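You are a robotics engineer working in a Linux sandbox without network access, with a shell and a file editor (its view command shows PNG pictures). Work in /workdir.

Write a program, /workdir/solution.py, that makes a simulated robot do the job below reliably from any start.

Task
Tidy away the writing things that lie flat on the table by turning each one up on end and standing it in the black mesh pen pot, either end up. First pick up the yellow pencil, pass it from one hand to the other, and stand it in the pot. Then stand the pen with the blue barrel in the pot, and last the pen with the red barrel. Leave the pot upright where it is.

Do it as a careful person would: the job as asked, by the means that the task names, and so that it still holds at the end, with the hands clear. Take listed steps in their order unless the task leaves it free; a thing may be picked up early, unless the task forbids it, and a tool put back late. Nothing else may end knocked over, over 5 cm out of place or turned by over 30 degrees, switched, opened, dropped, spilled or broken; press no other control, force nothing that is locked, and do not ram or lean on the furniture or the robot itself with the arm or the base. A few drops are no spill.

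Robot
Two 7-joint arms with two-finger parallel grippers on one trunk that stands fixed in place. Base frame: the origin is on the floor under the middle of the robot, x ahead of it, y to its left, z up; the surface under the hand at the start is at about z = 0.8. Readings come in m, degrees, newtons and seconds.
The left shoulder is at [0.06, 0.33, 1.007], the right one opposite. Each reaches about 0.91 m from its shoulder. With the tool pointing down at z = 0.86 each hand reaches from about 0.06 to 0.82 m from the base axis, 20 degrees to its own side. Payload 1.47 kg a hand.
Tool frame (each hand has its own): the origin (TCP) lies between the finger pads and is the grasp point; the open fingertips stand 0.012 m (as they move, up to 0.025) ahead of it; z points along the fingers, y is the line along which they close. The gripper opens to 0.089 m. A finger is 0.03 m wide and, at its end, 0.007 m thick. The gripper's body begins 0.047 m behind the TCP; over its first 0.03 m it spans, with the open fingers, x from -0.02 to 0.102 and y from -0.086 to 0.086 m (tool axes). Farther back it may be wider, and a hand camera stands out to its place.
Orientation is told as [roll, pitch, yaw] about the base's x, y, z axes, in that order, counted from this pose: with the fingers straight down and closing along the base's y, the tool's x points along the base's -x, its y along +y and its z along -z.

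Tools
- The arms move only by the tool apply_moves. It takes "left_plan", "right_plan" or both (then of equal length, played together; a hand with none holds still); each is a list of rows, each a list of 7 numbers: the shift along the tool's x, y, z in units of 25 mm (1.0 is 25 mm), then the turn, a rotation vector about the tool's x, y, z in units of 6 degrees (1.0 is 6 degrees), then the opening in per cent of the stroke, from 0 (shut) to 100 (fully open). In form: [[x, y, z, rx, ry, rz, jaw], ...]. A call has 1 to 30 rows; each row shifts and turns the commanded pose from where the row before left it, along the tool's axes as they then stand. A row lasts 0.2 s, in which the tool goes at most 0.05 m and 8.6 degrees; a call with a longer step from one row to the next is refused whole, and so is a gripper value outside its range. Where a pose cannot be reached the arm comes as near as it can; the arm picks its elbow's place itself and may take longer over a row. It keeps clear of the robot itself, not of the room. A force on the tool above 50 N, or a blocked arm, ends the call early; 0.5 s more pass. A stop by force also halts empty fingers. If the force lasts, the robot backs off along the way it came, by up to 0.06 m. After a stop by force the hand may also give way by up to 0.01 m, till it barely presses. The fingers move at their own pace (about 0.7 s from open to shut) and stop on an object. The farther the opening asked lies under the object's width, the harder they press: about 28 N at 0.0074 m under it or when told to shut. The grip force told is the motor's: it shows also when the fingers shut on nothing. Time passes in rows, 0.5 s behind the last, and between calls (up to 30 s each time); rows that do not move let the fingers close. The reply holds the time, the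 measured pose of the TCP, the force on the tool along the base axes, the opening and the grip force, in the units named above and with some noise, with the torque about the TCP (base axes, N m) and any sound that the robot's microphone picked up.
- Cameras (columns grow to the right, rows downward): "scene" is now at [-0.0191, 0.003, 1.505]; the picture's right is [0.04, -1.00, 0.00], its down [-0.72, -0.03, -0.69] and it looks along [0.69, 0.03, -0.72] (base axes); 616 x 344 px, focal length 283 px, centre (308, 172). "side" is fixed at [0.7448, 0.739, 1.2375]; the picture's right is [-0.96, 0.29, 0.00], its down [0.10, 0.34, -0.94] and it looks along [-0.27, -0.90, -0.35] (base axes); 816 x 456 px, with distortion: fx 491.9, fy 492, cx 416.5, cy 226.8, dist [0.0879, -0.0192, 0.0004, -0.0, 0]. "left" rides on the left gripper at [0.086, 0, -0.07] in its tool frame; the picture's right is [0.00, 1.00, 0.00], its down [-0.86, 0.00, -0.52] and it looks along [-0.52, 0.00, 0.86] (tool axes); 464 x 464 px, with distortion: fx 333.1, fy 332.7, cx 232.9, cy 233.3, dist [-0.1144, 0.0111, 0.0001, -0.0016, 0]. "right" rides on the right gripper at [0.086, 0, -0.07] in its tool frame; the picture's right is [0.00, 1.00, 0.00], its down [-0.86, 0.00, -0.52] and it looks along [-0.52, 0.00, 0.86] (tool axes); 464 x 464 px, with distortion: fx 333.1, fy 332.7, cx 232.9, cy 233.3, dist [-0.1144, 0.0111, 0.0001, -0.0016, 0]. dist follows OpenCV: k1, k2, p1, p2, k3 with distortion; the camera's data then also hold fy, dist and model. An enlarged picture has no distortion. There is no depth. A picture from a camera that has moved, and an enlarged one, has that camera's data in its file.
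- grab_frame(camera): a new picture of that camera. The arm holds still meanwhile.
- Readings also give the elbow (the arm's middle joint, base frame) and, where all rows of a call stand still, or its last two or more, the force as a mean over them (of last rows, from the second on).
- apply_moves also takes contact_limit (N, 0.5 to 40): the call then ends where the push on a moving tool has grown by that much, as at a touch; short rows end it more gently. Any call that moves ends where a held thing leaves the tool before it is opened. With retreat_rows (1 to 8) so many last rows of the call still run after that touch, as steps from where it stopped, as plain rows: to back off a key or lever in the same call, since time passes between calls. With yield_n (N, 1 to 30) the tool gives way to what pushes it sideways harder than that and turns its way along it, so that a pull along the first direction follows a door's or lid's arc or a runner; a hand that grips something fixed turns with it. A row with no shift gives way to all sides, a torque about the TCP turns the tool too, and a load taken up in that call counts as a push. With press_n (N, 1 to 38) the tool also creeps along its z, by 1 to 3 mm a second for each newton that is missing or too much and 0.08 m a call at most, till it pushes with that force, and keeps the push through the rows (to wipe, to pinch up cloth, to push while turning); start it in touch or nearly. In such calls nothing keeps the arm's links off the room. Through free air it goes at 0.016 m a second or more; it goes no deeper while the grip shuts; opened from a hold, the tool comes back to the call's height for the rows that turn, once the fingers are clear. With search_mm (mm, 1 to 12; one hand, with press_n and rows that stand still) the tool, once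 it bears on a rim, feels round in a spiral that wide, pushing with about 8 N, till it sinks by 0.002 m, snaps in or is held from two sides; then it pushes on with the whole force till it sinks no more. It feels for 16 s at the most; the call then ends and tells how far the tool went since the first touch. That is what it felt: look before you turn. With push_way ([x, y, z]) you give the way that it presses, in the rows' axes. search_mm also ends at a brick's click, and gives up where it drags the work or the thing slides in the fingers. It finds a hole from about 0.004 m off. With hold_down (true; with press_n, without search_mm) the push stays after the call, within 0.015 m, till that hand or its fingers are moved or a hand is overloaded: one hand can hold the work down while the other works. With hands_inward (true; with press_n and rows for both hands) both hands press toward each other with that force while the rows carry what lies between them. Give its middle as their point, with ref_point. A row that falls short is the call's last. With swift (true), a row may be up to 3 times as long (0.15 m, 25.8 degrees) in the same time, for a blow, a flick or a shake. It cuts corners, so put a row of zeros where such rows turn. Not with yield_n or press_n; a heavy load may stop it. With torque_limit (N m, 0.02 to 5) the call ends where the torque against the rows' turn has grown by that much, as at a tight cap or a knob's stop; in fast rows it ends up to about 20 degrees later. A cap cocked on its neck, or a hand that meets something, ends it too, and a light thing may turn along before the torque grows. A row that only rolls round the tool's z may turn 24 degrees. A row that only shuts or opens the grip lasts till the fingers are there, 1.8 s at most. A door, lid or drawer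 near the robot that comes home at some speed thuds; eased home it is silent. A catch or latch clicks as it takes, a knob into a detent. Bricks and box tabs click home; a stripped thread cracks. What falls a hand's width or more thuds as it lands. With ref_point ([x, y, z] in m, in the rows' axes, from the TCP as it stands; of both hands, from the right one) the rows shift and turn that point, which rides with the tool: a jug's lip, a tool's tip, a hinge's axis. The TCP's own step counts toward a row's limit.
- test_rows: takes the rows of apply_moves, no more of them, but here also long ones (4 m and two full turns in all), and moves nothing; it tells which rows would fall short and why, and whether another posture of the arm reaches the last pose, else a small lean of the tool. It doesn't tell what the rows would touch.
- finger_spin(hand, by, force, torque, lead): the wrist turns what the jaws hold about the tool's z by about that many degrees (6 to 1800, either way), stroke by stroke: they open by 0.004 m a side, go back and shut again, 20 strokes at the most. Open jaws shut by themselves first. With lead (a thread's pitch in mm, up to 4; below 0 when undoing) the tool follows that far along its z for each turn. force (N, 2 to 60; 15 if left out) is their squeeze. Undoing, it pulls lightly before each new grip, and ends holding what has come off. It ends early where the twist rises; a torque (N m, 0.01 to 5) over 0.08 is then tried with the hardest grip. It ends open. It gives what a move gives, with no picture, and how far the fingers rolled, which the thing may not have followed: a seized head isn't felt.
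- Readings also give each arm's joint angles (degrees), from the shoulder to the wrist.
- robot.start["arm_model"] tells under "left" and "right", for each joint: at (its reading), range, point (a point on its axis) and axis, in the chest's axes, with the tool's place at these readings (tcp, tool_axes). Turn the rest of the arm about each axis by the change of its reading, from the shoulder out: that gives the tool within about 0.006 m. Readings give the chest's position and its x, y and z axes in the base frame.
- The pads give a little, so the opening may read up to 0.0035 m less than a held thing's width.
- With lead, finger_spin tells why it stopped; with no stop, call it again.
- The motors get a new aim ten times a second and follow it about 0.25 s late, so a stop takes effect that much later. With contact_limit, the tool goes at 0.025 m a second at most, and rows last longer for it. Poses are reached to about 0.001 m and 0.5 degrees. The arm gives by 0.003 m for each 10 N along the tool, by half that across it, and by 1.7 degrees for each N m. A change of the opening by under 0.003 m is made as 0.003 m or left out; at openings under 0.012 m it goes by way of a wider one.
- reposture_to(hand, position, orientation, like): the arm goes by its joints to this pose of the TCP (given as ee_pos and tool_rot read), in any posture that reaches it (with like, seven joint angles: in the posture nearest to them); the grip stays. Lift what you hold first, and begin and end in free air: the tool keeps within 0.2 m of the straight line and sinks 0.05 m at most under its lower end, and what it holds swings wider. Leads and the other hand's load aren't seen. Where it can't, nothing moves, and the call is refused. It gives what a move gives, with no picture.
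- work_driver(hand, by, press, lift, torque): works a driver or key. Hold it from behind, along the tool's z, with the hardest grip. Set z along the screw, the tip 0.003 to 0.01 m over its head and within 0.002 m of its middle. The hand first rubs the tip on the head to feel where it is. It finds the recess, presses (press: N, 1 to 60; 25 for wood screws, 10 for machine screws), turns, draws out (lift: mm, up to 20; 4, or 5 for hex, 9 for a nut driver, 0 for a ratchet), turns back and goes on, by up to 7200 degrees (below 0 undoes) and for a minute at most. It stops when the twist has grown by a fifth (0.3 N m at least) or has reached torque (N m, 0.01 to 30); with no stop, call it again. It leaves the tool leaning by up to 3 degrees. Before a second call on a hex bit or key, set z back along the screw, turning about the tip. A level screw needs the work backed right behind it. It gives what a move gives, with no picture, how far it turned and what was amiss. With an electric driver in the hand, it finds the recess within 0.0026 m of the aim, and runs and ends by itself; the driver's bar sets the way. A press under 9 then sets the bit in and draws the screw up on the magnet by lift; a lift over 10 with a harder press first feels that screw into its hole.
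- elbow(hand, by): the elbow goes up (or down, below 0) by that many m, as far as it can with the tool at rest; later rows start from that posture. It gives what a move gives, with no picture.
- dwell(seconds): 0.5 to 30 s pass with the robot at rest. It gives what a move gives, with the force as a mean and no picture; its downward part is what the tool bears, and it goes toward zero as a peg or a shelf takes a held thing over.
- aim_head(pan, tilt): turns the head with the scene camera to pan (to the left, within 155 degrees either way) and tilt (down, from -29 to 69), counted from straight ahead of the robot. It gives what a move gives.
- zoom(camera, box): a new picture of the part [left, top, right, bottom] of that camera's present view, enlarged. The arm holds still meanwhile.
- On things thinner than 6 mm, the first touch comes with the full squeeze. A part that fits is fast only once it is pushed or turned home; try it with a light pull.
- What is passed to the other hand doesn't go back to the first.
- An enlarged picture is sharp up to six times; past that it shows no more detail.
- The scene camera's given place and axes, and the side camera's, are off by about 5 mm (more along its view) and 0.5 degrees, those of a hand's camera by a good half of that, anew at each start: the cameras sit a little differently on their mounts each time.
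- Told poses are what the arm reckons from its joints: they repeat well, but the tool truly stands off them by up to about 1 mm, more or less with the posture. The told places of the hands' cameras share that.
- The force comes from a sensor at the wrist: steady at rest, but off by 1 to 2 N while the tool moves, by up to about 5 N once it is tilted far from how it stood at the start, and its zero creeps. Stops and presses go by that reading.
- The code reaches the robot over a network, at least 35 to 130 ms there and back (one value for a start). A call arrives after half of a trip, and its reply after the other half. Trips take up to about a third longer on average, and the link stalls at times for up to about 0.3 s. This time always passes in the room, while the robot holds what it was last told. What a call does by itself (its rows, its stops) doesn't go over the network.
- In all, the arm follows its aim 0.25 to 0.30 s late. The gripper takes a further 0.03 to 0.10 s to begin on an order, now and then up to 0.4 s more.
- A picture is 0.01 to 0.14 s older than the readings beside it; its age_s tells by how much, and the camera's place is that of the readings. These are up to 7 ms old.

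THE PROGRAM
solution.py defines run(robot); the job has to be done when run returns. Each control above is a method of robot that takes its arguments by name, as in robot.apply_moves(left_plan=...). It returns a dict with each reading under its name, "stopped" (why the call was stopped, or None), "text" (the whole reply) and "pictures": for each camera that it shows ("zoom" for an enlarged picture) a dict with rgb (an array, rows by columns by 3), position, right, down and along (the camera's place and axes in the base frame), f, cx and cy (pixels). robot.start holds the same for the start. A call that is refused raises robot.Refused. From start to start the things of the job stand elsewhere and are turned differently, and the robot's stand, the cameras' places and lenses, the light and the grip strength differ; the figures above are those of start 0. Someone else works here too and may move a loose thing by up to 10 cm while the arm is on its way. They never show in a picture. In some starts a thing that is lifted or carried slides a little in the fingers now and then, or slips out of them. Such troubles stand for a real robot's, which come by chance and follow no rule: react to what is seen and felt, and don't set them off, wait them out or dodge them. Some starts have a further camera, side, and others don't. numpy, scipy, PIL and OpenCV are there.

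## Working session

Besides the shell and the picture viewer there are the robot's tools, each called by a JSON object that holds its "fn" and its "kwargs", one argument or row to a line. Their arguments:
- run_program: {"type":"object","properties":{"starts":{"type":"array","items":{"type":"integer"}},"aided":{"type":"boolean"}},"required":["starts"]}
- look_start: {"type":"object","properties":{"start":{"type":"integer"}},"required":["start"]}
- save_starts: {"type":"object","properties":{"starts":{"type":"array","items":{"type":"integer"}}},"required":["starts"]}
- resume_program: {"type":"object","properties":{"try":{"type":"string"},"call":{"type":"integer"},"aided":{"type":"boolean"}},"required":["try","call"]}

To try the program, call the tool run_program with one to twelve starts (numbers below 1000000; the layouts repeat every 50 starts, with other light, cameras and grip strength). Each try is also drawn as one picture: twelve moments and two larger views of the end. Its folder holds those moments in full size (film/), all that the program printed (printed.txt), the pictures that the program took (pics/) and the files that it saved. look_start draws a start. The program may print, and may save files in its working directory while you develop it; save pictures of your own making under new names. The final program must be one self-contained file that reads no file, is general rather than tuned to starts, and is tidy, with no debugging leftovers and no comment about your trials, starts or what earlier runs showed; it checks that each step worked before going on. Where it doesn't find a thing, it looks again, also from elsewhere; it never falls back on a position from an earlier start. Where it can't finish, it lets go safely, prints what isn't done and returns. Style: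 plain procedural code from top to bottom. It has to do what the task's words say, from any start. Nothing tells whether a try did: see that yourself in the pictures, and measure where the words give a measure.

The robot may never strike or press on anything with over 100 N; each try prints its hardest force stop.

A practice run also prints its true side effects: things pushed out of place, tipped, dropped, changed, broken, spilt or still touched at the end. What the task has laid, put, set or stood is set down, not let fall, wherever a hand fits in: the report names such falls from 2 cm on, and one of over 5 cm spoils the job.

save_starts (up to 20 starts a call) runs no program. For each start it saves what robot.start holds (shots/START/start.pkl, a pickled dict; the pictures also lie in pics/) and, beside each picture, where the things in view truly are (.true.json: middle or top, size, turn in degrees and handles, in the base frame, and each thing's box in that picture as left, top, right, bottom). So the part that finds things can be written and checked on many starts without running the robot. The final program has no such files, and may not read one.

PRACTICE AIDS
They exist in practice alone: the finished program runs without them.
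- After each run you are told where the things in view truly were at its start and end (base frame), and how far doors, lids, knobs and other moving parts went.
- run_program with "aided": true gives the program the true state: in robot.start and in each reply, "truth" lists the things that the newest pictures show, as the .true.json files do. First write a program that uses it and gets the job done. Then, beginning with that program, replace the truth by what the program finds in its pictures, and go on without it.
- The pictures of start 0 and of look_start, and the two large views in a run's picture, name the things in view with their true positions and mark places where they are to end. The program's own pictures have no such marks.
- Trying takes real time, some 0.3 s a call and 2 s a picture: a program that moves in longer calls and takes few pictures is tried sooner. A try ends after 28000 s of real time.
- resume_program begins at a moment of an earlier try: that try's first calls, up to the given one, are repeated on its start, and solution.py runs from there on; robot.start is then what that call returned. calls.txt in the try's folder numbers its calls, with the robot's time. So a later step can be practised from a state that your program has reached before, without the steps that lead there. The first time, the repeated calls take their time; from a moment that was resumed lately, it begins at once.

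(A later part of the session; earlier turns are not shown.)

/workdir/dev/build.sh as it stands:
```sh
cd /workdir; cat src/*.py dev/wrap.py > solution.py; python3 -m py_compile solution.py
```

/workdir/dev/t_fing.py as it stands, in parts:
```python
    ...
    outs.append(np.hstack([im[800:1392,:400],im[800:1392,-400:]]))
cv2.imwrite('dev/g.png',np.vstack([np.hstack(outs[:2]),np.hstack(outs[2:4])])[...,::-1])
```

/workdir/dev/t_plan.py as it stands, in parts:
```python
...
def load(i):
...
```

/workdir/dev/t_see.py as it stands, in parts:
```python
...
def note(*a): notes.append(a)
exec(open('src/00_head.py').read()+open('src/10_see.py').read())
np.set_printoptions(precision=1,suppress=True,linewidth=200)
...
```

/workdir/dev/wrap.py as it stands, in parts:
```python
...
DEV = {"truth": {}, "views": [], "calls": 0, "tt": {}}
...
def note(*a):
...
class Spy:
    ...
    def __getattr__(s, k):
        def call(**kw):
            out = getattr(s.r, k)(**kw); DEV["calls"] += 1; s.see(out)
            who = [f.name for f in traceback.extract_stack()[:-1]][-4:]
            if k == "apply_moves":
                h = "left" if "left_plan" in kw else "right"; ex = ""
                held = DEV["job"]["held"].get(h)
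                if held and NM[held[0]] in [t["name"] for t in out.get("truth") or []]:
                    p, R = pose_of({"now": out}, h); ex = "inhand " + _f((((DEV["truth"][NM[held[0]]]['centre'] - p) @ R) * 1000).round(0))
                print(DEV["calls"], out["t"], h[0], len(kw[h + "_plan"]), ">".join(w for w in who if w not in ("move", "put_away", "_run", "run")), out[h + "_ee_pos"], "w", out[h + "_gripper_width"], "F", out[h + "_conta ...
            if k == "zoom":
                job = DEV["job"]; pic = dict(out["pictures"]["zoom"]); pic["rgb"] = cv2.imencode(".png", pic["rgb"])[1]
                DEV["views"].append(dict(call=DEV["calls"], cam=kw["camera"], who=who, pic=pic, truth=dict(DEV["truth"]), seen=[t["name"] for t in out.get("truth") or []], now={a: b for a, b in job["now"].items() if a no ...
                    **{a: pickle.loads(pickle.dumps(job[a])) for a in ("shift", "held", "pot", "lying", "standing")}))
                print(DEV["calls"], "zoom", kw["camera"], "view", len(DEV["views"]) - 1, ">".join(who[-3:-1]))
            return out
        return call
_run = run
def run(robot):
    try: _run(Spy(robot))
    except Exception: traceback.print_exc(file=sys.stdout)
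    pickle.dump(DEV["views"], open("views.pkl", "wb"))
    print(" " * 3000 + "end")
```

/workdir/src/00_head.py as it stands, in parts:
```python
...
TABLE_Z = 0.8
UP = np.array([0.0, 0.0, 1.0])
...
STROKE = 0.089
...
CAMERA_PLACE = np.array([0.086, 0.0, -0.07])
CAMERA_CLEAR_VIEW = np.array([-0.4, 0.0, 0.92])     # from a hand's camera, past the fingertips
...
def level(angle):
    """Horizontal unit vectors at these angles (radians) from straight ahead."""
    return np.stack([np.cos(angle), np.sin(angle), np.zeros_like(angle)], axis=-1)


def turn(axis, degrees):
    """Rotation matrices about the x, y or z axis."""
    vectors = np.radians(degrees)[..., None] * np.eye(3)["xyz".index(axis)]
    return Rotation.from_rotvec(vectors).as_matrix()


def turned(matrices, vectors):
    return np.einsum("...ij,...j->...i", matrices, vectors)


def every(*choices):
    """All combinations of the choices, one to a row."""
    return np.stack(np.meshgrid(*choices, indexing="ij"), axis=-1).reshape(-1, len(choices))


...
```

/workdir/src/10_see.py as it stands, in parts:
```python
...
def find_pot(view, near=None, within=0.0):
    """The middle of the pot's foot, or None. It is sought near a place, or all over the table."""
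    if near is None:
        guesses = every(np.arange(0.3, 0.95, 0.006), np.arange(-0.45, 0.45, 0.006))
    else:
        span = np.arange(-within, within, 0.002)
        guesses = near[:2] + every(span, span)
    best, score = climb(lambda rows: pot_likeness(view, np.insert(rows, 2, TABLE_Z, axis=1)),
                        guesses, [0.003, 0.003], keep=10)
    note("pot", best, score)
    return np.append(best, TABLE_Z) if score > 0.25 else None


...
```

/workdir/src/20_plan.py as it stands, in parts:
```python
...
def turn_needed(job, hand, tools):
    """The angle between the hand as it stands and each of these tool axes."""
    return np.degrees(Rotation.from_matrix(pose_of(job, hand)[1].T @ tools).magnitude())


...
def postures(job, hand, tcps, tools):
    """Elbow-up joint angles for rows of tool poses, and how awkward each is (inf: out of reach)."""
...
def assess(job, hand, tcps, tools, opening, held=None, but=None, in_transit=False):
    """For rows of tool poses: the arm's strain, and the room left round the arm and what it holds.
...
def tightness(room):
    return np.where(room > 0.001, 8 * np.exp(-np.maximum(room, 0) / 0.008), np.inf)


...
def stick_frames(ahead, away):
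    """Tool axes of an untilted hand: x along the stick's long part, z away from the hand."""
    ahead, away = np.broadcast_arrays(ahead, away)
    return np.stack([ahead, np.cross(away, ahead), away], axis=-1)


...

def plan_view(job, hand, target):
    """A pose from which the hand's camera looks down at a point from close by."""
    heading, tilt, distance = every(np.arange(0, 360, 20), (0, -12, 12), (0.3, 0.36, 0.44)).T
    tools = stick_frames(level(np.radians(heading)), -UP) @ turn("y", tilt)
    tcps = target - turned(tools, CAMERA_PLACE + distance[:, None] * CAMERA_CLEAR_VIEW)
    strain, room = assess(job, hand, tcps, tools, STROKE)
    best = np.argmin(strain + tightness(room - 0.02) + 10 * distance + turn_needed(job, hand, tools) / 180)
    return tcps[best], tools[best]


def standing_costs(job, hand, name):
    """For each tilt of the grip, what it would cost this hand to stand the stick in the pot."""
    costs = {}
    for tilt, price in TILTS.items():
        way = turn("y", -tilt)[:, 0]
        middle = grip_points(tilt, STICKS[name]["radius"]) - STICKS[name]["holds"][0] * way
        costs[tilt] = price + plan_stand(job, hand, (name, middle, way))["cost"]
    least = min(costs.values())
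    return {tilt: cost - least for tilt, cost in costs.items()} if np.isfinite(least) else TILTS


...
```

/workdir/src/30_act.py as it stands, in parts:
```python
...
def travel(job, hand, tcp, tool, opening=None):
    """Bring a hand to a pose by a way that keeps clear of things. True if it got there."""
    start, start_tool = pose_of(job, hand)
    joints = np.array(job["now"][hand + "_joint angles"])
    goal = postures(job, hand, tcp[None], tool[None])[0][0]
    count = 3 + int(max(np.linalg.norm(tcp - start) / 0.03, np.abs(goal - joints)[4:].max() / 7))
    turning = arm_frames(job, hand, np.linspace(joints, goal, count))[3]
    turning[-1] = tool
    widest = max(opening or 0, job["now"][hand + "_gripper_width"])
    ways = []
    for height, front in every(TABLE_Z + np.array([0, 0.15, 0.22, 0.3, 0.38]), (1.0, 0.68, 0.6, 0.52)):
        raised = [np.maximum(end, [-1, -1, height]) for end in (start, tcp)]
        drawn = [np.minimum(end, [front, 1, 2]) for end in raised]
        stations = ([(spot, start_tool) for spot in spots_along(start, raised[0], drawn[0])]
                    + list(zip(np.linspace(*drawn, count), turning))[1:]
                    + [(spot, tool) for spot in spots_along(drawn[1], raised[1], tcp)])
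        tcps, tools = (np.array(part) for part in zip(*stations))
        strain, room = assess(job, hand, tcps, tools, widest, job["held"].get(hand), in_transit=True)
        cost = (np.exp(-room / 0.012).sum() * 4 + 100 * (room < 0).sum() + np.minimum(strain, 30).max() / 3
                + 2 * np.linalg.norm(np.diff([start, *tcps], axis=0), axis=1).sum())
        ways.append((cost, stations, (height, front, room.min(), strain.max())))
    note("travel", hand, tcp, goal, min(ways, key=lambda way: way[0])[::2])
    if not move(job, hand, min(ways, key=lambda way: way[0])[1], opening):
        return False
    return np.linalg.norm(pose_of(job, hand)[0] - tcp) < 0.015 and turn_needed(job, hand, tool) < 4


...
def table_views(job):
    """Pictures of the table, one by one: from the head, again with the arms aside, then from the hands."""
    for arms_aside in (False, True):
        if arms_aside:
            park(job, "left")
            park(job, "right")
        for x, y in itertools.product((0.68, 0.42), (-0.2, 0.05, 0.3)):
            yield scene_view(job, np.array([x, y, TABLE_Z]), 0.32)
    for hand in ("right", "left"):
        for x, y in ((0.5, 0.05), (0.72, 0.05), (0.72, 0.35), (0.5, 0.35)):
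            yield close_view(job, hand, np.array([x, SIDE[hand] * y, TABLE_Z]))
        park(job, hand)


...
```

```bash
cd /workdir; head -34 runs/005_start0/printed.txt | cut -c1-220; tail -4 runs/005_start0/printed.txt | cut -c1-200
cat > dev/views.py <<'E'
import pickle,sys,cv2,numpy as np,glob
d=glob.glob('runs/'+sys.argv[1]+'*')[0]
V=pickle.load(open(d+'/views.pkl','rb'))
ids=[int(x) for x in sys.argv[2:]] or range(len(V))
ims=[]
for i in ids:
    im=cv2.imdecode(V[i]['pic']['rgb'],1); k=344/im.shape[0]; im=cv2.resize(im,None,fx=k,fy=k,interpolation=cv2.INTER_AREA)
    cv2.putText(im,f"{i} {V[i]['cam']}",(5,20),0,0.6,(255,255,0),2); ims.append(im)
rows=[[]]
for im in ims:
    if sum(i.shape[1] for i in rows[-1])+im.shape[1]>1400: rows.append([])
    rows[-1].append(im)
rows=[np.hstack(r) for r in rows]; W=max(r.shape[1] for r in rows)
cv2.imwrite('dev/g.png',np.vstack([np.pad(r,((0,0),(0,W-r.shape[1]),(0,0))) for r in rows])[...,::-1])
E
python3 dev/views.py 005 1 3 4 5 6 7 8
```

```text
3 zoom left view 0 survey>calibrate
  # camera [0.0001 -0.0035 0.0047] 0.8491 
  # travel left [0.38 0.5 1.15] [-13.46 -20.53 -10.99 106.8 -3.846 93.4 -144] (0.7383 (0.8 1 0.104 0.1634)) 
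4 4.9 l 14 survey>park>travel [0.3797, 0.5005, 1.1505] w 0.0888 F [-0.2, -0.2, 0.3] q [35, -32, -43, 106, -21, 98, -126]   
5 zoom left view 1 survey>calibrate
  # camera [0 -0 0.0003] 0.7964 
6 zoom right view 2 survey>calibrate
  # camera [-0.0037 0.0015 0.0036] 0.8392 
  # travel right [0.38 -0.5 1.15] [-13.46 -20.49 -11.01 106.7 -3.843 93.41 -144] (0.8157 (0.8 1 0.2185 0.1127)) 
7 8.9 r 15 survey>park>travel [0.3808, -0.5003, 1.1509] w 0.0888 F [-0.3, 0.5, 0.0] q [27, -28, -39, 106, -17, 97, -130]   
8 zoom right view 3 survey>calibrate
  # camera [-0.0001 -0 -0.0002] 0.7182 
9 zoom scene view 4 survey>look_at_lid
  # lid [[0.8121 -0.2244 0.8] [1.112 0.1309 1.078]] 
10 zoom scene view 5 survey>table_views
  # pot [0.7228 0.1539] 0.2984 err [-9.2 -2.1]
  # travel right [0.7568 0.1539 1.055] [37.59 58.84 175 35 175 101.8 38.93] (13.27 (0.8 0.52 0.0242 inf)) 
11 15.1 r 30 survey>close_view>travel [0.442, -0.2071, 1.1061] w 0.0888 F [-1.0, 0.3, 0.4] q [175, -77, -87, 23, 2, 165, -60]   
12 15.9 r 30 survey>close_view>travel [0.4416, -0.2069, 1.106] w 0.0888 F [-1.4, 0.1, 0.0] q [175, -77, -87, 23, 2, 165, -60]   
13 17.1 r 7 survey>close_view>travel [0.4281, -0.1851, 1.1482] w 0.0888 F [-0.7, -0.1, 0.1] q [175, -76, -80, 27, 7, 161, -48]   
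14 zoom right view 6 survey>close_view
  # pot [0.6028 0.0339] 0 err [-129.2 -122.1]
15 zoom scene view 7 survey>table_views
  # pot [0.7211 0.1539] 1.084 err [-10.9 -2.1]
  # travel right [0.7551 0.1539 1.055] [37.02 65.77 175 35 175 108.2 34.09] (12.34 (0.8 1 0.0234 inf)) 
16 18.5 r 30 survey>close_view>travel [0.43, -0.1823, 1.1471] w 0.0888 F [-1.2, -0.1, 0.2] q [176, -76, -78, 25, 5, 161, -51]   
17 19.3 r 28 survey>close_view>travel [0.4299, -0.1839, 1.1461] w 0.0888 F [-1.2, 0.1, 0.2] q [176, -76, -78, 26, 5, 161, -51]   
18 zoom right view 8 survey>close_view
  # pot [0.6011 0.0339] 0 err [-130.9 -122.1]
19 zoom scene view 9 survey>table_views
  # pot [0.7211 0.1538] 1.085 err [-10.9 -2.2]
  # travel right [0.7551 0.1538 1.055] [37.01 65.78 175 35 175 108.2 34.07] (12.32 (0.8 1 0.0233 inf)) 
20 20.9 r 30 survey>close_view>travel [0.4335, -0.1777, 1.1435] w 0.0888 F [-1.2, 0.0, 0.2] q [176, -76, -76, 26, 0, 159, -58]   
21 21.7 r 28 survey>close_view>travel [0.4331, -0.179, 1.1424] w 0.0888 F [-1.1, 0.1, 0.1] q [175, -76, -76, 26, 1, 159, -58]   
  # travel right [0.38 -0.5 1.15] [-13.46 -20.49 -11.01 106.7 -3.843 93.41 -114] (0.9375 (0.8 1 0.2257 0)) 
77 109.8 r 18 park>travel [0.3769, -0.5015, 1.1486] w 0.0888 F [0.1, 0.4, -0.1] q [8, -24, -27, 107, -11, 94, -107]   
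Not in the pot: pencil, blue pen, red pen
                                                                                                                                                                                                        
```

View /workdir/dev/g.png

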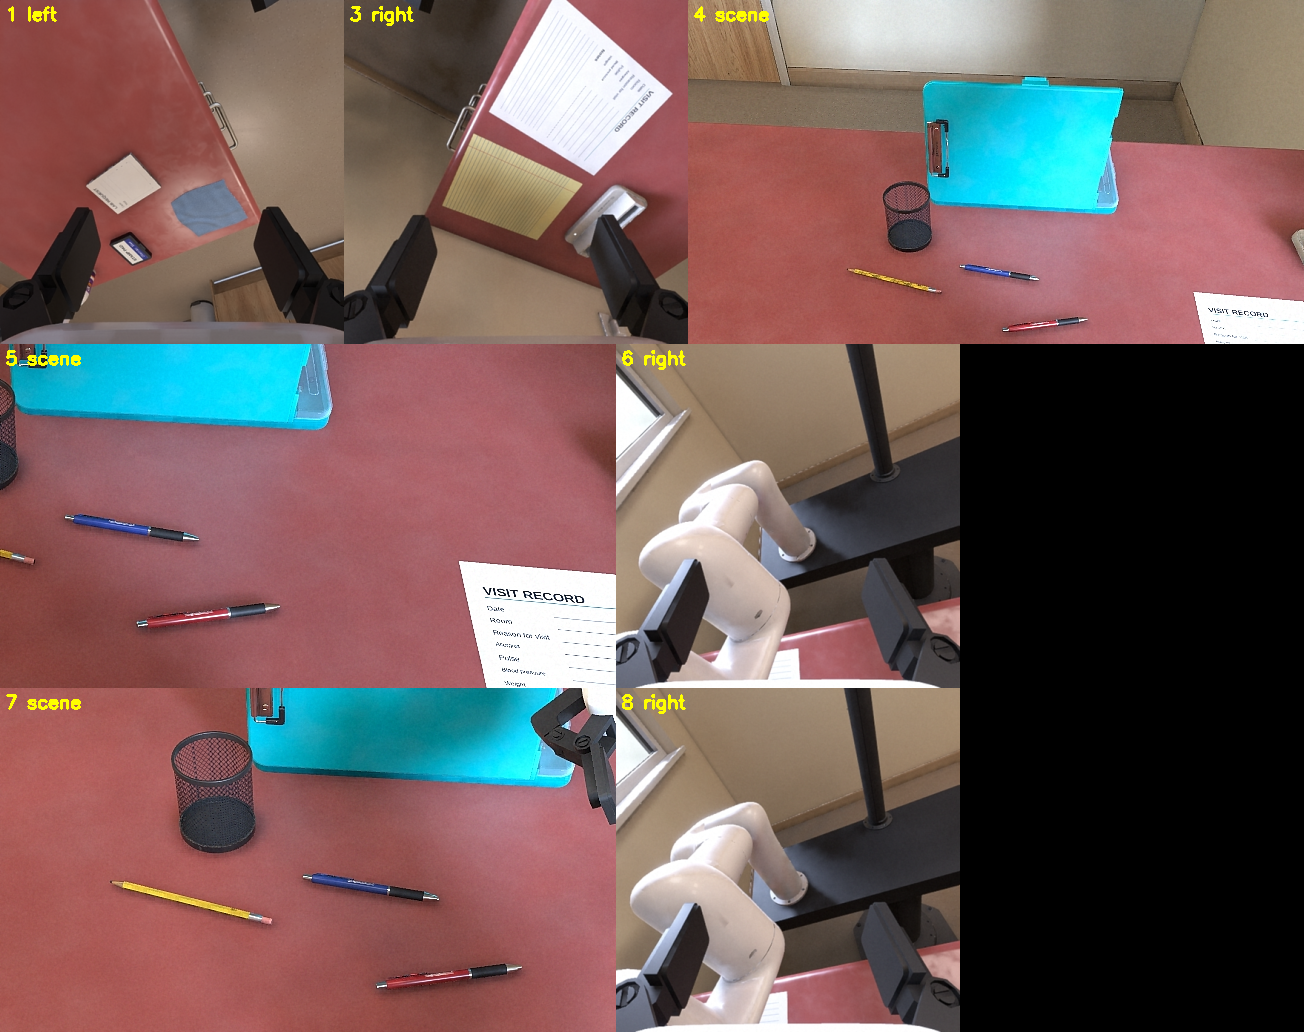

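```bash
cd /workdir; python3 - <<'E'
p='src/20_plan.py'; s=open(p).read()
a=s.index('def plan_view('); b=s.index('def standing_costs')
s=s[:a]+'''def plan_view(job, hand, target):
    """A pose from which the hand's camera looks down at a point from close by."""
    heading, tilt, distance = every(np.arange(0, 360, 20), (-25, -12, 0, 15, 30), (0.28, 0.35, 0.45)).T
    tools = stick_frames(level(np.radians(heading)), -UP) @ turn("y", tilt)
    tcps = target - turned(tools, CAMERA_PLACE + distance[:, None] * CAMERA_CLEAR_VIEW)
    strain, room = assess(job, hand, tcps, tools, STROKE)
    best = np.argmin(strain + tightness(room - 0.02) + 10 * distance + turn_needed(job, hand, tools) / 120)
    return tcps[best], tools[best]


'''+s[b:]
open(p,'w').write(s)
p='src/30_act.py'; s=open(p).read()
s=s.replace('''    goal = postures(job, hand, tcp[None], tool[None])[0][0]
''','''    (goal,), (goal_strain,) = postures(job, hand, tcp[None], tool[None])
    if not np.isfinite(goal_strain):
        return False
''')
s=s.replace('''    note("pot", best, score)
    return np.append(best, TABLE_Z) if score > 0.25 else None''','''    note("pot", best, score)
    return np.append(best, TABLE_Z) if score > (0.5 if near is None else 0.25) else None''')
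s=s.replace("(0.68, 0.42), (-0.2, 0.05, 0.3))","(0.68, 0.42), (0.0, 0.28, -0.28))")
open(p,'w').write(s)
p='src/10_see.py'; s=open(p).read()
s=s.replace('''    return np.append(best, TABLE_Z) if score > 0.25 else None''','''    return np.append(best, TABLE_Z) if score > (0.5 if near is None else 0.25) else None''')
open(p,'w').write(s)
E
sed -i 's/print(" " \* 3000 + "end")/print("\\n" * 3000 + "end")/' dev/wrap.py; bash dev/build.sh
```

```text
(no output)
```

{"fn": "run_program", "kwargs": {
  "starts": [0],
  "aided": true
}}

```text
start 0: the program ran to its end; ended at 110 s after 62 calls; force stops 0; side effects: none; picture: runs/006_start0/film.png
truly, at the start (base frame, m): pencil middle [0.618, 0.167, 0.804], turned 76.0 degrees; pen pot middle [0.732, 0.156, 0.849], turned -95.0 degrees; blue ballpoint pen middle [0.652, -0.016, 0.805], turned -98.0 degrees; red ballpoint pen middle [0.546, -0.093, 0.805], turned -76.0 degrees; red pen button middle [0.528, -0.025, 0.805], slid to -0.0 (shut 0.0, open 0.005)
truly, at the end (base frame, m): pencil middle [0.465, -0.177, 0.804], turned 120.0 degrees; pen pot middle [0.732, 0.156, 0.849], turned -95.0 degrees; blue ballpoint pen middle [0.652, -0.016, 0.805], turned -98.0 degrees; red ballpoint pen middle [0.546, -0.093, 0.805], turned -76.0 degrees; visit form middle [0.495, -0.442, 0.8], its own corners [[0.359, -0.329, 0.8], [0.352, -0.545, 0.801], [0.631, -0.555, 0.8], [0.638, -0.339, 0.8]], 100% lying open; lab request pad middle [0.581, 0.615, 0.805], turned -84.0 degrees; lined note sheet middle [0.49, -0.702, 0.8], its own corners [[0.345, -0.602, 0.801], [0.356, -0.817, 0.8], [0.635, -0.803, 0.8], [0.624, -0.587, 0.8]], 100% lying open
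truly, parts that move: red pen button slides from 0 (shut) to 5 (open) mm: -0 at the start, -0 to -0 on the way, -0 at the end; teal clipboard clip turns from 0 (shut) to 50 (open) degrees: -0 at the start, -0 to -0 on the way, -0 at the end; blue pen button slides from 0 (shut) to 5 (open) mm: -0 at the start, -0 to -0 on the way, -0 at the end; teal clipboard lid turns from 0 (shut) to 110 (open) degrees: 91.1 at the start, 91.1 to 91.1 on the way, 91.1 at the end; teal clipboard latch turns from 0 (shut) to 30 (open) degrees: -0 at the start, -0 to -0 on the way, -0 at the end




















































































































































































































































































































































































































































































































































































































































































































































































































































































































































































































































































































































































































































































































































































































































































































































































































































































































































































































































































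











































































































































































































































































































































































































































































































































































































































































































end
```

```bash
cd /workdir; python3 - <<'E'
p='dev/wrap.py'; s=open(p).read()
a=s.index('_run = run')
s=s[:a]+'''_run = run
_print = print
LOG = open("log.txt", "w") if __name__ != "lib" else None
def print(*a):
    _print(*a, file=LOG, flush=True)
    if isinstance(a[0], str) and not a[0].startswith("  "): _print(*a)
def run(robot):
    try: _run(Spy(robot))
    except Exception: print(traceback.format_exc())
    pickle.dump(DEV["views"], open("views.pkl", "wb"))
'''
s=s.replace('''(out["stopped"] or "")[:110]''','''(out["stopped"] or "").replace("the force on the tool changed by as much as was asked", "TOUCH").split("; the commanded")[0][:150]''')
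open(p,'w').write(s)
E
grep -v '^$' runs/006_start0/printed.txt | sed -n '13,200p' | cut -c1-200
```

```text
9 zoom scene view 4 survey>look_at_lid
  # lid [[0.8121 -0.2243 0.8] [1.112 0.131 1.078]] 
10 zoom scene view 5 survey>table_views
  # pot [0.723 0.1539] 1.143 err [-9 -2.1]
  # travel right [0.6202 0.1539 1.008] [55.11 45.38 -18.34 53.49 -4.624 64.35 -134.6] (1.424 (0.8 1 0.1047 0)) 
11 15.4 r 26 survey>close_view>travel [0.6168, 0.1554, 1.0085] w 0.0888 F [0.1, 0.1, -0.1] q [47, 44, -3, 54, -17, 66, -130]   
12 zoom right view 6 survey>close_view
  # pot [0.7294 0.1547] 1.14 err [-2.6 -1.3]
13 zoom scene view 7 run>survey
  # pot [0.7221 0.1525] 0.8686 err [-9.9 -3.5]
14 zoom scene view 8 locate>table_views
  # lying pencil [0.6181 0.1677 1.337] 0.8484 err [0.1 0.7 0.6]
  # lying blue pen [0.6504 -0.0148 -1.706] 0.9257 err [-1.6 1.2 0.2]
  # lying red pen [0.5445 -0.0909 -1.318] 0.3901 err [-1.5 2.1 0.5]
  # pick pencil left grip 1.031 (1 35 0 0 0.018) 
  # travel right [0.38 -0.5 1.15] [-13.46 -20.49 -11.01 106.7 -3.843 93.41 -129] (1.423 (0.8 1 0.113 0)) 
15 22.1 r 26 pick_up>park>travel [0.3793, -0.4996, 1.15] w 0.0888 F [-0.4, 0.2, -0.1] q [23, -27, -36, 106, -16, 96, -117]   
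  # travel left [0.6055 0.1151 0.8891] [50.37 37.6 -22.92 84.36 -20.5 72.5 115.5] (1.572 (0.8 0.52 0.0325 0)) 
16 29.1 l 30 pick_up>travel [0.4973, 0.1794, 0.9333] w 0.028 F [-0.1, 0.2, 0.2] q [26, 9, 7, 114, -32, 73, 93]   
17 31.7 l 10 pick_up>travel [0.6057, 0.1148, 0.8899] w 0.028 F [-0.1, 0.2, 0.3] q [31, 36, 4, 83, -35, 78, 124]   
18 zoom left view 9 put_away>pick_up
  # lying pencil [0.6175 0.1666 1.341] 1.006 err [-0.5 -0.4 0.8]
  # pick pencil left grip 0.0379 (1 35 0 0 0.018) 
19 33.5 l 5 pick_up>feel_down [0.6052, 0.1142, 0.8411] w 0.028 F [0.1, 0.1, 0.0] q [31, 40, 3, 85, -36, 73, 127]   
20 35.3 l 6 pick_up>feel_down [0.6052, 0.114, 0.8328] w 0.028 F [-0.1, 0.0, 0.4] q [31, 40, 3, 85, -36, 72, 127]   
21 37.4 l 11 pick_up>feel_down [0.6057, 0.1139, 0.8292] w 0.028 F [0.1, -0.1, 0.8] q [31, 41, 3, 85, -36, 72, 128]  stopped in row 7 (left hand): the force on the tool changed by as much as was asked;
  # touch [0.0005 -0.0001 0.0001] 
22 38.4 l 2 pick_up>shift [0.6057, 0.1139, 0.8292] w 0.028 F [0.0, 0.1, 0.5] q [31, 41, 3, 85, -36, 72, 128]   
23 40.0 l 3 pick_up>set_fingers [0.6056, 0.1138, 0.8295] w 0.0077 F [-0.1, 0.1, 0.6] q [31, 40, 3, 85, -36, 72, 127]   
24 41.6 l 5 pick_up>shift [0.6052, 0.1135, 0.8897] w 0.0077 F [0.1, -0.2, -0.2] q [32, 36, 3, 83, -35, 78, 123] inhand [30 0 52]  
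25 zoom left view 10 put_away>pass_over
  # held pencil [1.25 -0.0002 -0.0075 0] 0.9451 
  # hold left tilt 33.7 mid [30.3 -0.3 50.5] elev 1.1 TRUE mid [29.7 0.4 51.9] tilt 0 z [0.86, 0.868]
  # pass 1.483 (0.48 0.15 0.88 -90 45 0.0355) 
  # travel left [0.4797 0.2033 0.9051] [15.83 -1.386 -13.08 133.6 42.54 54.48 -114.8] (0.9113 (1.02 0.52 0.0669 0)) 
26 49.0 l 30 pass_over>travel [0.4956, 0.1682, 1.0206] w 0.0077 F [-0.2, 0.0, -0.2] q [8, 5, 8, 101, 9, 84, -16] inhand [30 -0 52]  
27 53.4 l 19 pass_over>travel [0.4798, 0.2025, 0.9046] w 0.0077 F [0.0, -0.1, -0.2] q [3, -1, 0, 134, 43, 55, -115] inhand [30 -0 52]  
  # travel right [0.4814 0.0447 0.938] [40.06 9.279 -9.273 120.8 64.44 44.34 -105.7] (1.261 (0.8 1 0.052 0)) 
28 58.6 r 22 pass_over>travel [0.4812, 0.0457, 0.9374] w 0.032 F [-0.5, -0.1, -0.9] q [53, 10, -23, 121, 67, 46, -107]   
29 zoom left view 11 put_away>pass_over
  # held pencil [-0.5 0 -0.0085 0.0005] 0.8517 
  # hold left tilt 34.2 mid [30.1 0.1 50.9] elev -0.6 TRUE mid [30.5 -0.1 51.5] tilt 1 z [0.873, 0.884]
30 59.7 r 2 pass_over [0.4809, 0.0583, 0.923] w 0.032 F [-0.6, -0.2, -0.3] q [53, 13, -22, 120, 70, 45, -109]   
31 62.3 r 10 pass_over [0.48, 0.0873, 0.8952] w 0.032 F [-0.3, 0.1, -0.5] q [56, 19, -22, 117, 76, 44, -112]   
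32 63.9 r 3 pass_over>set_fingers [0.4809, 0.0873, 0.8951] w 0.0077 F [-0.4, 0.4, -0.4] q [56, 19, -22, 116, 76, 44, -112]   
33 65.5 l 3 pass_over>set_fingers [0.4799, 0.2028, 0.9048] w 0.032 F [0.2, 0.1, -0.2] q [3, -1, 0, 134, 43, 55, -115]   
34 66.7 l 3 pass_over>shift [0.4799, 0.2369, 0.9549] w 0.032 F [0.1, 0.0, -0.2] q [0, -6, -3, 130, 38, 64, -112]   
  # travel left [0.38 0.5 1.15] [-13.46 -20.53 -10.99 106.8 -3.846 93.4 -114] (0.7138 (0.8 1 0.0614 0)) 
35 70.3 l 14 pass_over>park>travel [0.3804, 0.5001, 1.1497] w 0.032 F [0.2, 0.0, 0.0] q [-15, -20, -10, 107, -3, 93, -114]   
36 zoom right view 12 put_away>stand_in_pot
  # held pencil [-7.63 -0.0141 0.0046 -0.0007] 0.7827 
  # hold right tilt 52.6 mid [35.5 -1 71.7] elev 7.1 TRUE mid [31.8 0.1 55.4] tilt 2 z [0.873, 0.884]
  # stand 7.517 [-0.0017 -0.017 0.007] [0 0 -1] [0.9659 0.2588 0] 
37 zoom right view 13 put_away>stand_in_pot
  # held pencil [-0.38 -0.001 0.0066 -0.0004] 0.8106 
  # hold right tilt 53.0 mid [35.7 -0.9 72.7] elev 7.5 TRUE mid [31.8 0.1 55.4] tilt 2 z [0.873, 0.884]
  # stand 7.884 [-0.0017 -0.017 0.007] [-0 0 -1] [0.9659 0.2588 0] 
38 zoom right view 14 put_away>stand_in_pot
  # held pencil [0 0.0002 0.0066 -0.0004] 0.8089 
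  # hold right tilt 53.0 mid [35.6 -0.9 72.5] elev 7.5 TRUE mid [31.8 0.1 55.4] tilt 2 z [0.873, 0.884]
  # stand 7.864 [-0.0017 -0.017 0.007] [-0 0 -1] [0.9659 0.2588 0] 
39 zoom right view 15 put_away>stand_in_pot
  # held pencil [0 -0.0001 0.0075 -0.0003] 0.8172 
  # hold right tilt 53.0 mid [35.7 -0.9 72.7] elev 7.5 TRUE mid [31.8 0.1 55.4] tilt 2 z [0.873, 0.884]
  # stand 7.877 [-0.0017 -0.017 0.007] [-0 0 -1] [0.9659 0.2588 0] 
40 zoom right view 16 put_away>stand_in_pot
  # held pencil [0 0 0.0056 -0.0006] 0.8185 
  # hold right tilt 53.0 mid [35.7 -1 72.7] elev 7.5 TRUE mid [31.8 0.1 55.4] tilt 2 z [0.873, 0.884]
  # stand 7.873 [-0.0017 -0.017 0.007] [-0 0 -1] [0.9659 0.2588 0] 
41 zoom right view 17 put_away>stand_in_pot
  # held pencil [-0.13 -0.0004 0.0046 -0.0007] 0.8188 
  # hold right tilt 53.1 mid [35.8 -1 73.1] elev 7.6 TRUE mid [31.8 0.1 55.4] tilt 2 z [0.873, 0.884]
  # stand 8.846 [-0.0042 -0.0042 0.007] [-0 -0 -1] [0.7071 0.7071 0] 
42 zoom right view 18 put_away>stand_in_pot
  # held pencil [0 0 0.0047 -0.0006] 0.8113 
  # hold right tilt 53.1 mid [35.8 -1 73.1] elev 7.6 TRUE mid [31.8 0.1 55.4] tilt 2 z [0.873, 0.884]
  # stand 8.846 [-0.0042 -0.0042 0.007] [-0 -0 -1] [0.7071 0.7071 0] 
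43 zoom right view 19 put_away>stand_in_pot
  # held pencil [0.12 0.0004 0.0066 -0.0004] 0.8175 
  # hold right tilt 53.0 mid [35.7 -0.9 72.7] elev 7.5 TRUE mid [31.8 0.1 55.4] tilt 2 z [0.873, 0.884]
  # stand 7.886 [-0.0017 -0.017 0.007] [-0 0 -1] [0.9659 0.2588 0] 
44 zoom right view 20 put_away>stand_in_pot
  # held pencil [0 -0.0001 0.0066 -0.0004] 0.8142 
  # hold right tilt 53.0 mid [35.8 -0.9 72.8] elev 7.5 TRUE mid [31.8 0.1 55.4] tilt 2 z [0.873, 0.884]
  # stand 7.897 [-0.0017 -0.017 0.007] [-0 0 -1] [0.9659 0.2588 0] 
45 zoom right view 21 put_away>stand_in_pot
  # held pencil [0 0.0001 0.0075 -0.0004] 0.8141 
  # hold right tilt 53.0 mid [35.7 -0.9 72.7] elev 7.5 TRUE mid [31.8 0.1 55.4] tilt 2 z [0.873, 0.884]
  # stand 7.892 [-0.0017 -0.017 0.007] [-0 0 -1] [0.9659 0.2588 0] 
46 zoom right view 22 put_away>stand_in_pot
  # held pencil [0 0 0.0047 -0.0007] 0.8246 
  # hold right tilt 53.0 mid [35.7 -1 72.7] elev 7.5 TRUE mid [31.8 0.1 55.4] tilt 2 z [0.873, 0.884]
  # stand 7.883 [-0.0017 -0.017 0.007] [-0 0 -1] [0.9659 0.2588 0] 
47 zoom right view 23 put_away>stand_in_pot
  # held pencil [0 0 0.0084 -0.0004] 0.816 
  # hold right tilt 53.0 mid [35.7 -1 72.7] elev 7.5 TRUE mid [31.8 0.1 55.4] tilt 2 z [0.873, 0.884]
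  # stand 7.902 [-0.0017 -0.017 0.007] [-0 0 -1] [0.9659 0.2588 0] 
48 zoom right view 24 put_away>stand_in_pot
  # held pencil [-0.12 -0.0001 0.0075 -0.0004] 0.8115 
  # hold right tilt 53.1 mid [35.7 -0.9 72.9] elev 7.6 TRUE mid [31.8 0.1 55.4] tilt 2 z [0.873, 0.884]
  # stand 8.834 [-0.0042 -0.0042 0.007] [-0 0 -1] [0.7071 0.7071 0] 
  # travel right [0.7133 0.1408 1.096] [35.96 51.31 -5.199 35.03 12.58 57.76 165.8] (4.238 (1.02 0.6 0.0266 5.741)) 
49 80.8 r 30 stand_in_pot>travel [0.5529, 0.1193, 1.0662] w 0.0077 F [0.1, -0.4, -0.1] q [67, 21, -37, 89, 44, 54, 52] inhand [32 -0 56]  
50 85.7 r 21 stand_in_pot>travel [0.7125, 0.14, 1.0962] w 0.0077 F [-0.3, 0.0, -0.2] q [48, 56, -46, 35, 50, 63, 156] inhand [31 -0 56]  
51 zoom right view 25 put_away>stand_in_pot
  # pot [0.7319 0.1554] 0.6906 err [-0.1 -0.6]
  # held pencil [-1 -0.0016 0.015 0.0011] 0.759 
  # hold right tilt 54.1 mid [35.6 0 74.9] elev 88.6 TRUE mid [30.4 -0.3 55] tilt 82 z [0.948, 1.119]
  # stand 10.49 [-0.012 -0.012 0.007] [-0 -0 -1] [0.7071 0.7071 0] 
52 88.1 r 7 stand_in_pot [0.7083, 0.1342, 1.0548] w 0.0077 F [0.1, -0.1, -0.4] q [55, 52, -46, 50, 51, 56, 151] inhand [31 -0 56]  
53 89.6 r 13 stand_in_pot [0.7083, 0.1339, 1.0466] w 0.0077 F [0.1, -0.2, -0.2] q [55, 51, -45, 52, 51, 55, 150] inhand [31 -1 56] stopped in row 4 (right hand): the force on the tool changed by as mu
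54 91.4 r 6 stand_in_pot [0.7079, 0.1342, 1.0876] w 0.0077 F [0.0, -0.1, -0.5] q [51, 52, -45, 42, 49, 61, 154] inhand [31 -1 56]  
55 zoom right view 26 put_away>stand_in_pot
  # held pencil [-2.88 -0.0109 0.0112 0.0005] 0.7944 
  # hold right tilt 57.0 mid [38.6 -0.4 86] elev 86.9 TRUE mid [31.2 -1 55.9] tilt 80 z [0.939, 1.11]
  # travel right [0.4331 -0.1195 0.8685] [74.35 19.27 -22.01 123 -46.51 73.53 140] (4.235 (1.1 1 0.0181 4.964)) 
56 98.7 r 30 stand_in_pot>lay_down>travel [0.4328, -0.1205, 0.8694] w 0.0077 F [0.1, 0.4, 0.2] q [109, 32, -60, 125, -29, 63, 127] inhand [32 -0 56]  
57 99.5 r 1 stand_in_pot>lay_down>travel [0.4327, -0.1203, 0.8698] w 0.0077 F [0.1, 0.3, 0.3] q [109, 32, -60, 125, -29, 63, 127] inhand [32 -0 56]  
58 100.9 r 4 stand_in_pot>lay_down>feel_down [0.4325, -0.1196, 0.8299] w 0.0077 F [0.2, 0.4, 0.2] q [105, 37, -56, 125, -27, 58, 129] inhand [32 -0 56]  
59 102.4 r 5 stand_in_pot>lay_down>feel_down [0.4331, -0.1194, 0.8261] w 0.0072 F [0.0, 0.7, 0.5] q [105, 38, -56, 125, -26, 57, 129] inhand [32 -1 56] stopped in row 5 (right hand): the force on the 
  # touch [0 0.0001 0.0076] 
60 103.8 r 3 stand_in_pot>lay_down>set_fingers [0.4331, -0.1194, 0.8261] w 0.0301 F [0.0, 0.6, 0.2] q [105, 38, -56, 125, -26, 57, 129]   
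61 105.0 r 3 stand_in_pot>lay_down>shift [0.4327, -0.1193, 0.8857] w 0.0301 F [0.2, 0.4, 0.0] q [111, 29, -62, 125, -31, 64, 127]   
Cannot go on: the pencil would not go into the pot.
  # travel right [0.38 -0.5 1.15] [-13.46 -20.49 -11.01 106.7 -3.843 93.41 126] (0.9441 (0.8 1 0.0746 0)) 
62 109.4 r 18 park>travel [0.3799, -0.5003, 1.1511] w 0.0301 F [0.2, 0.3, -0.1] q [62, -49, -49, 103, -37, 110, 161]   
Not in the pot: pencil, blue pen, red pen
end
```

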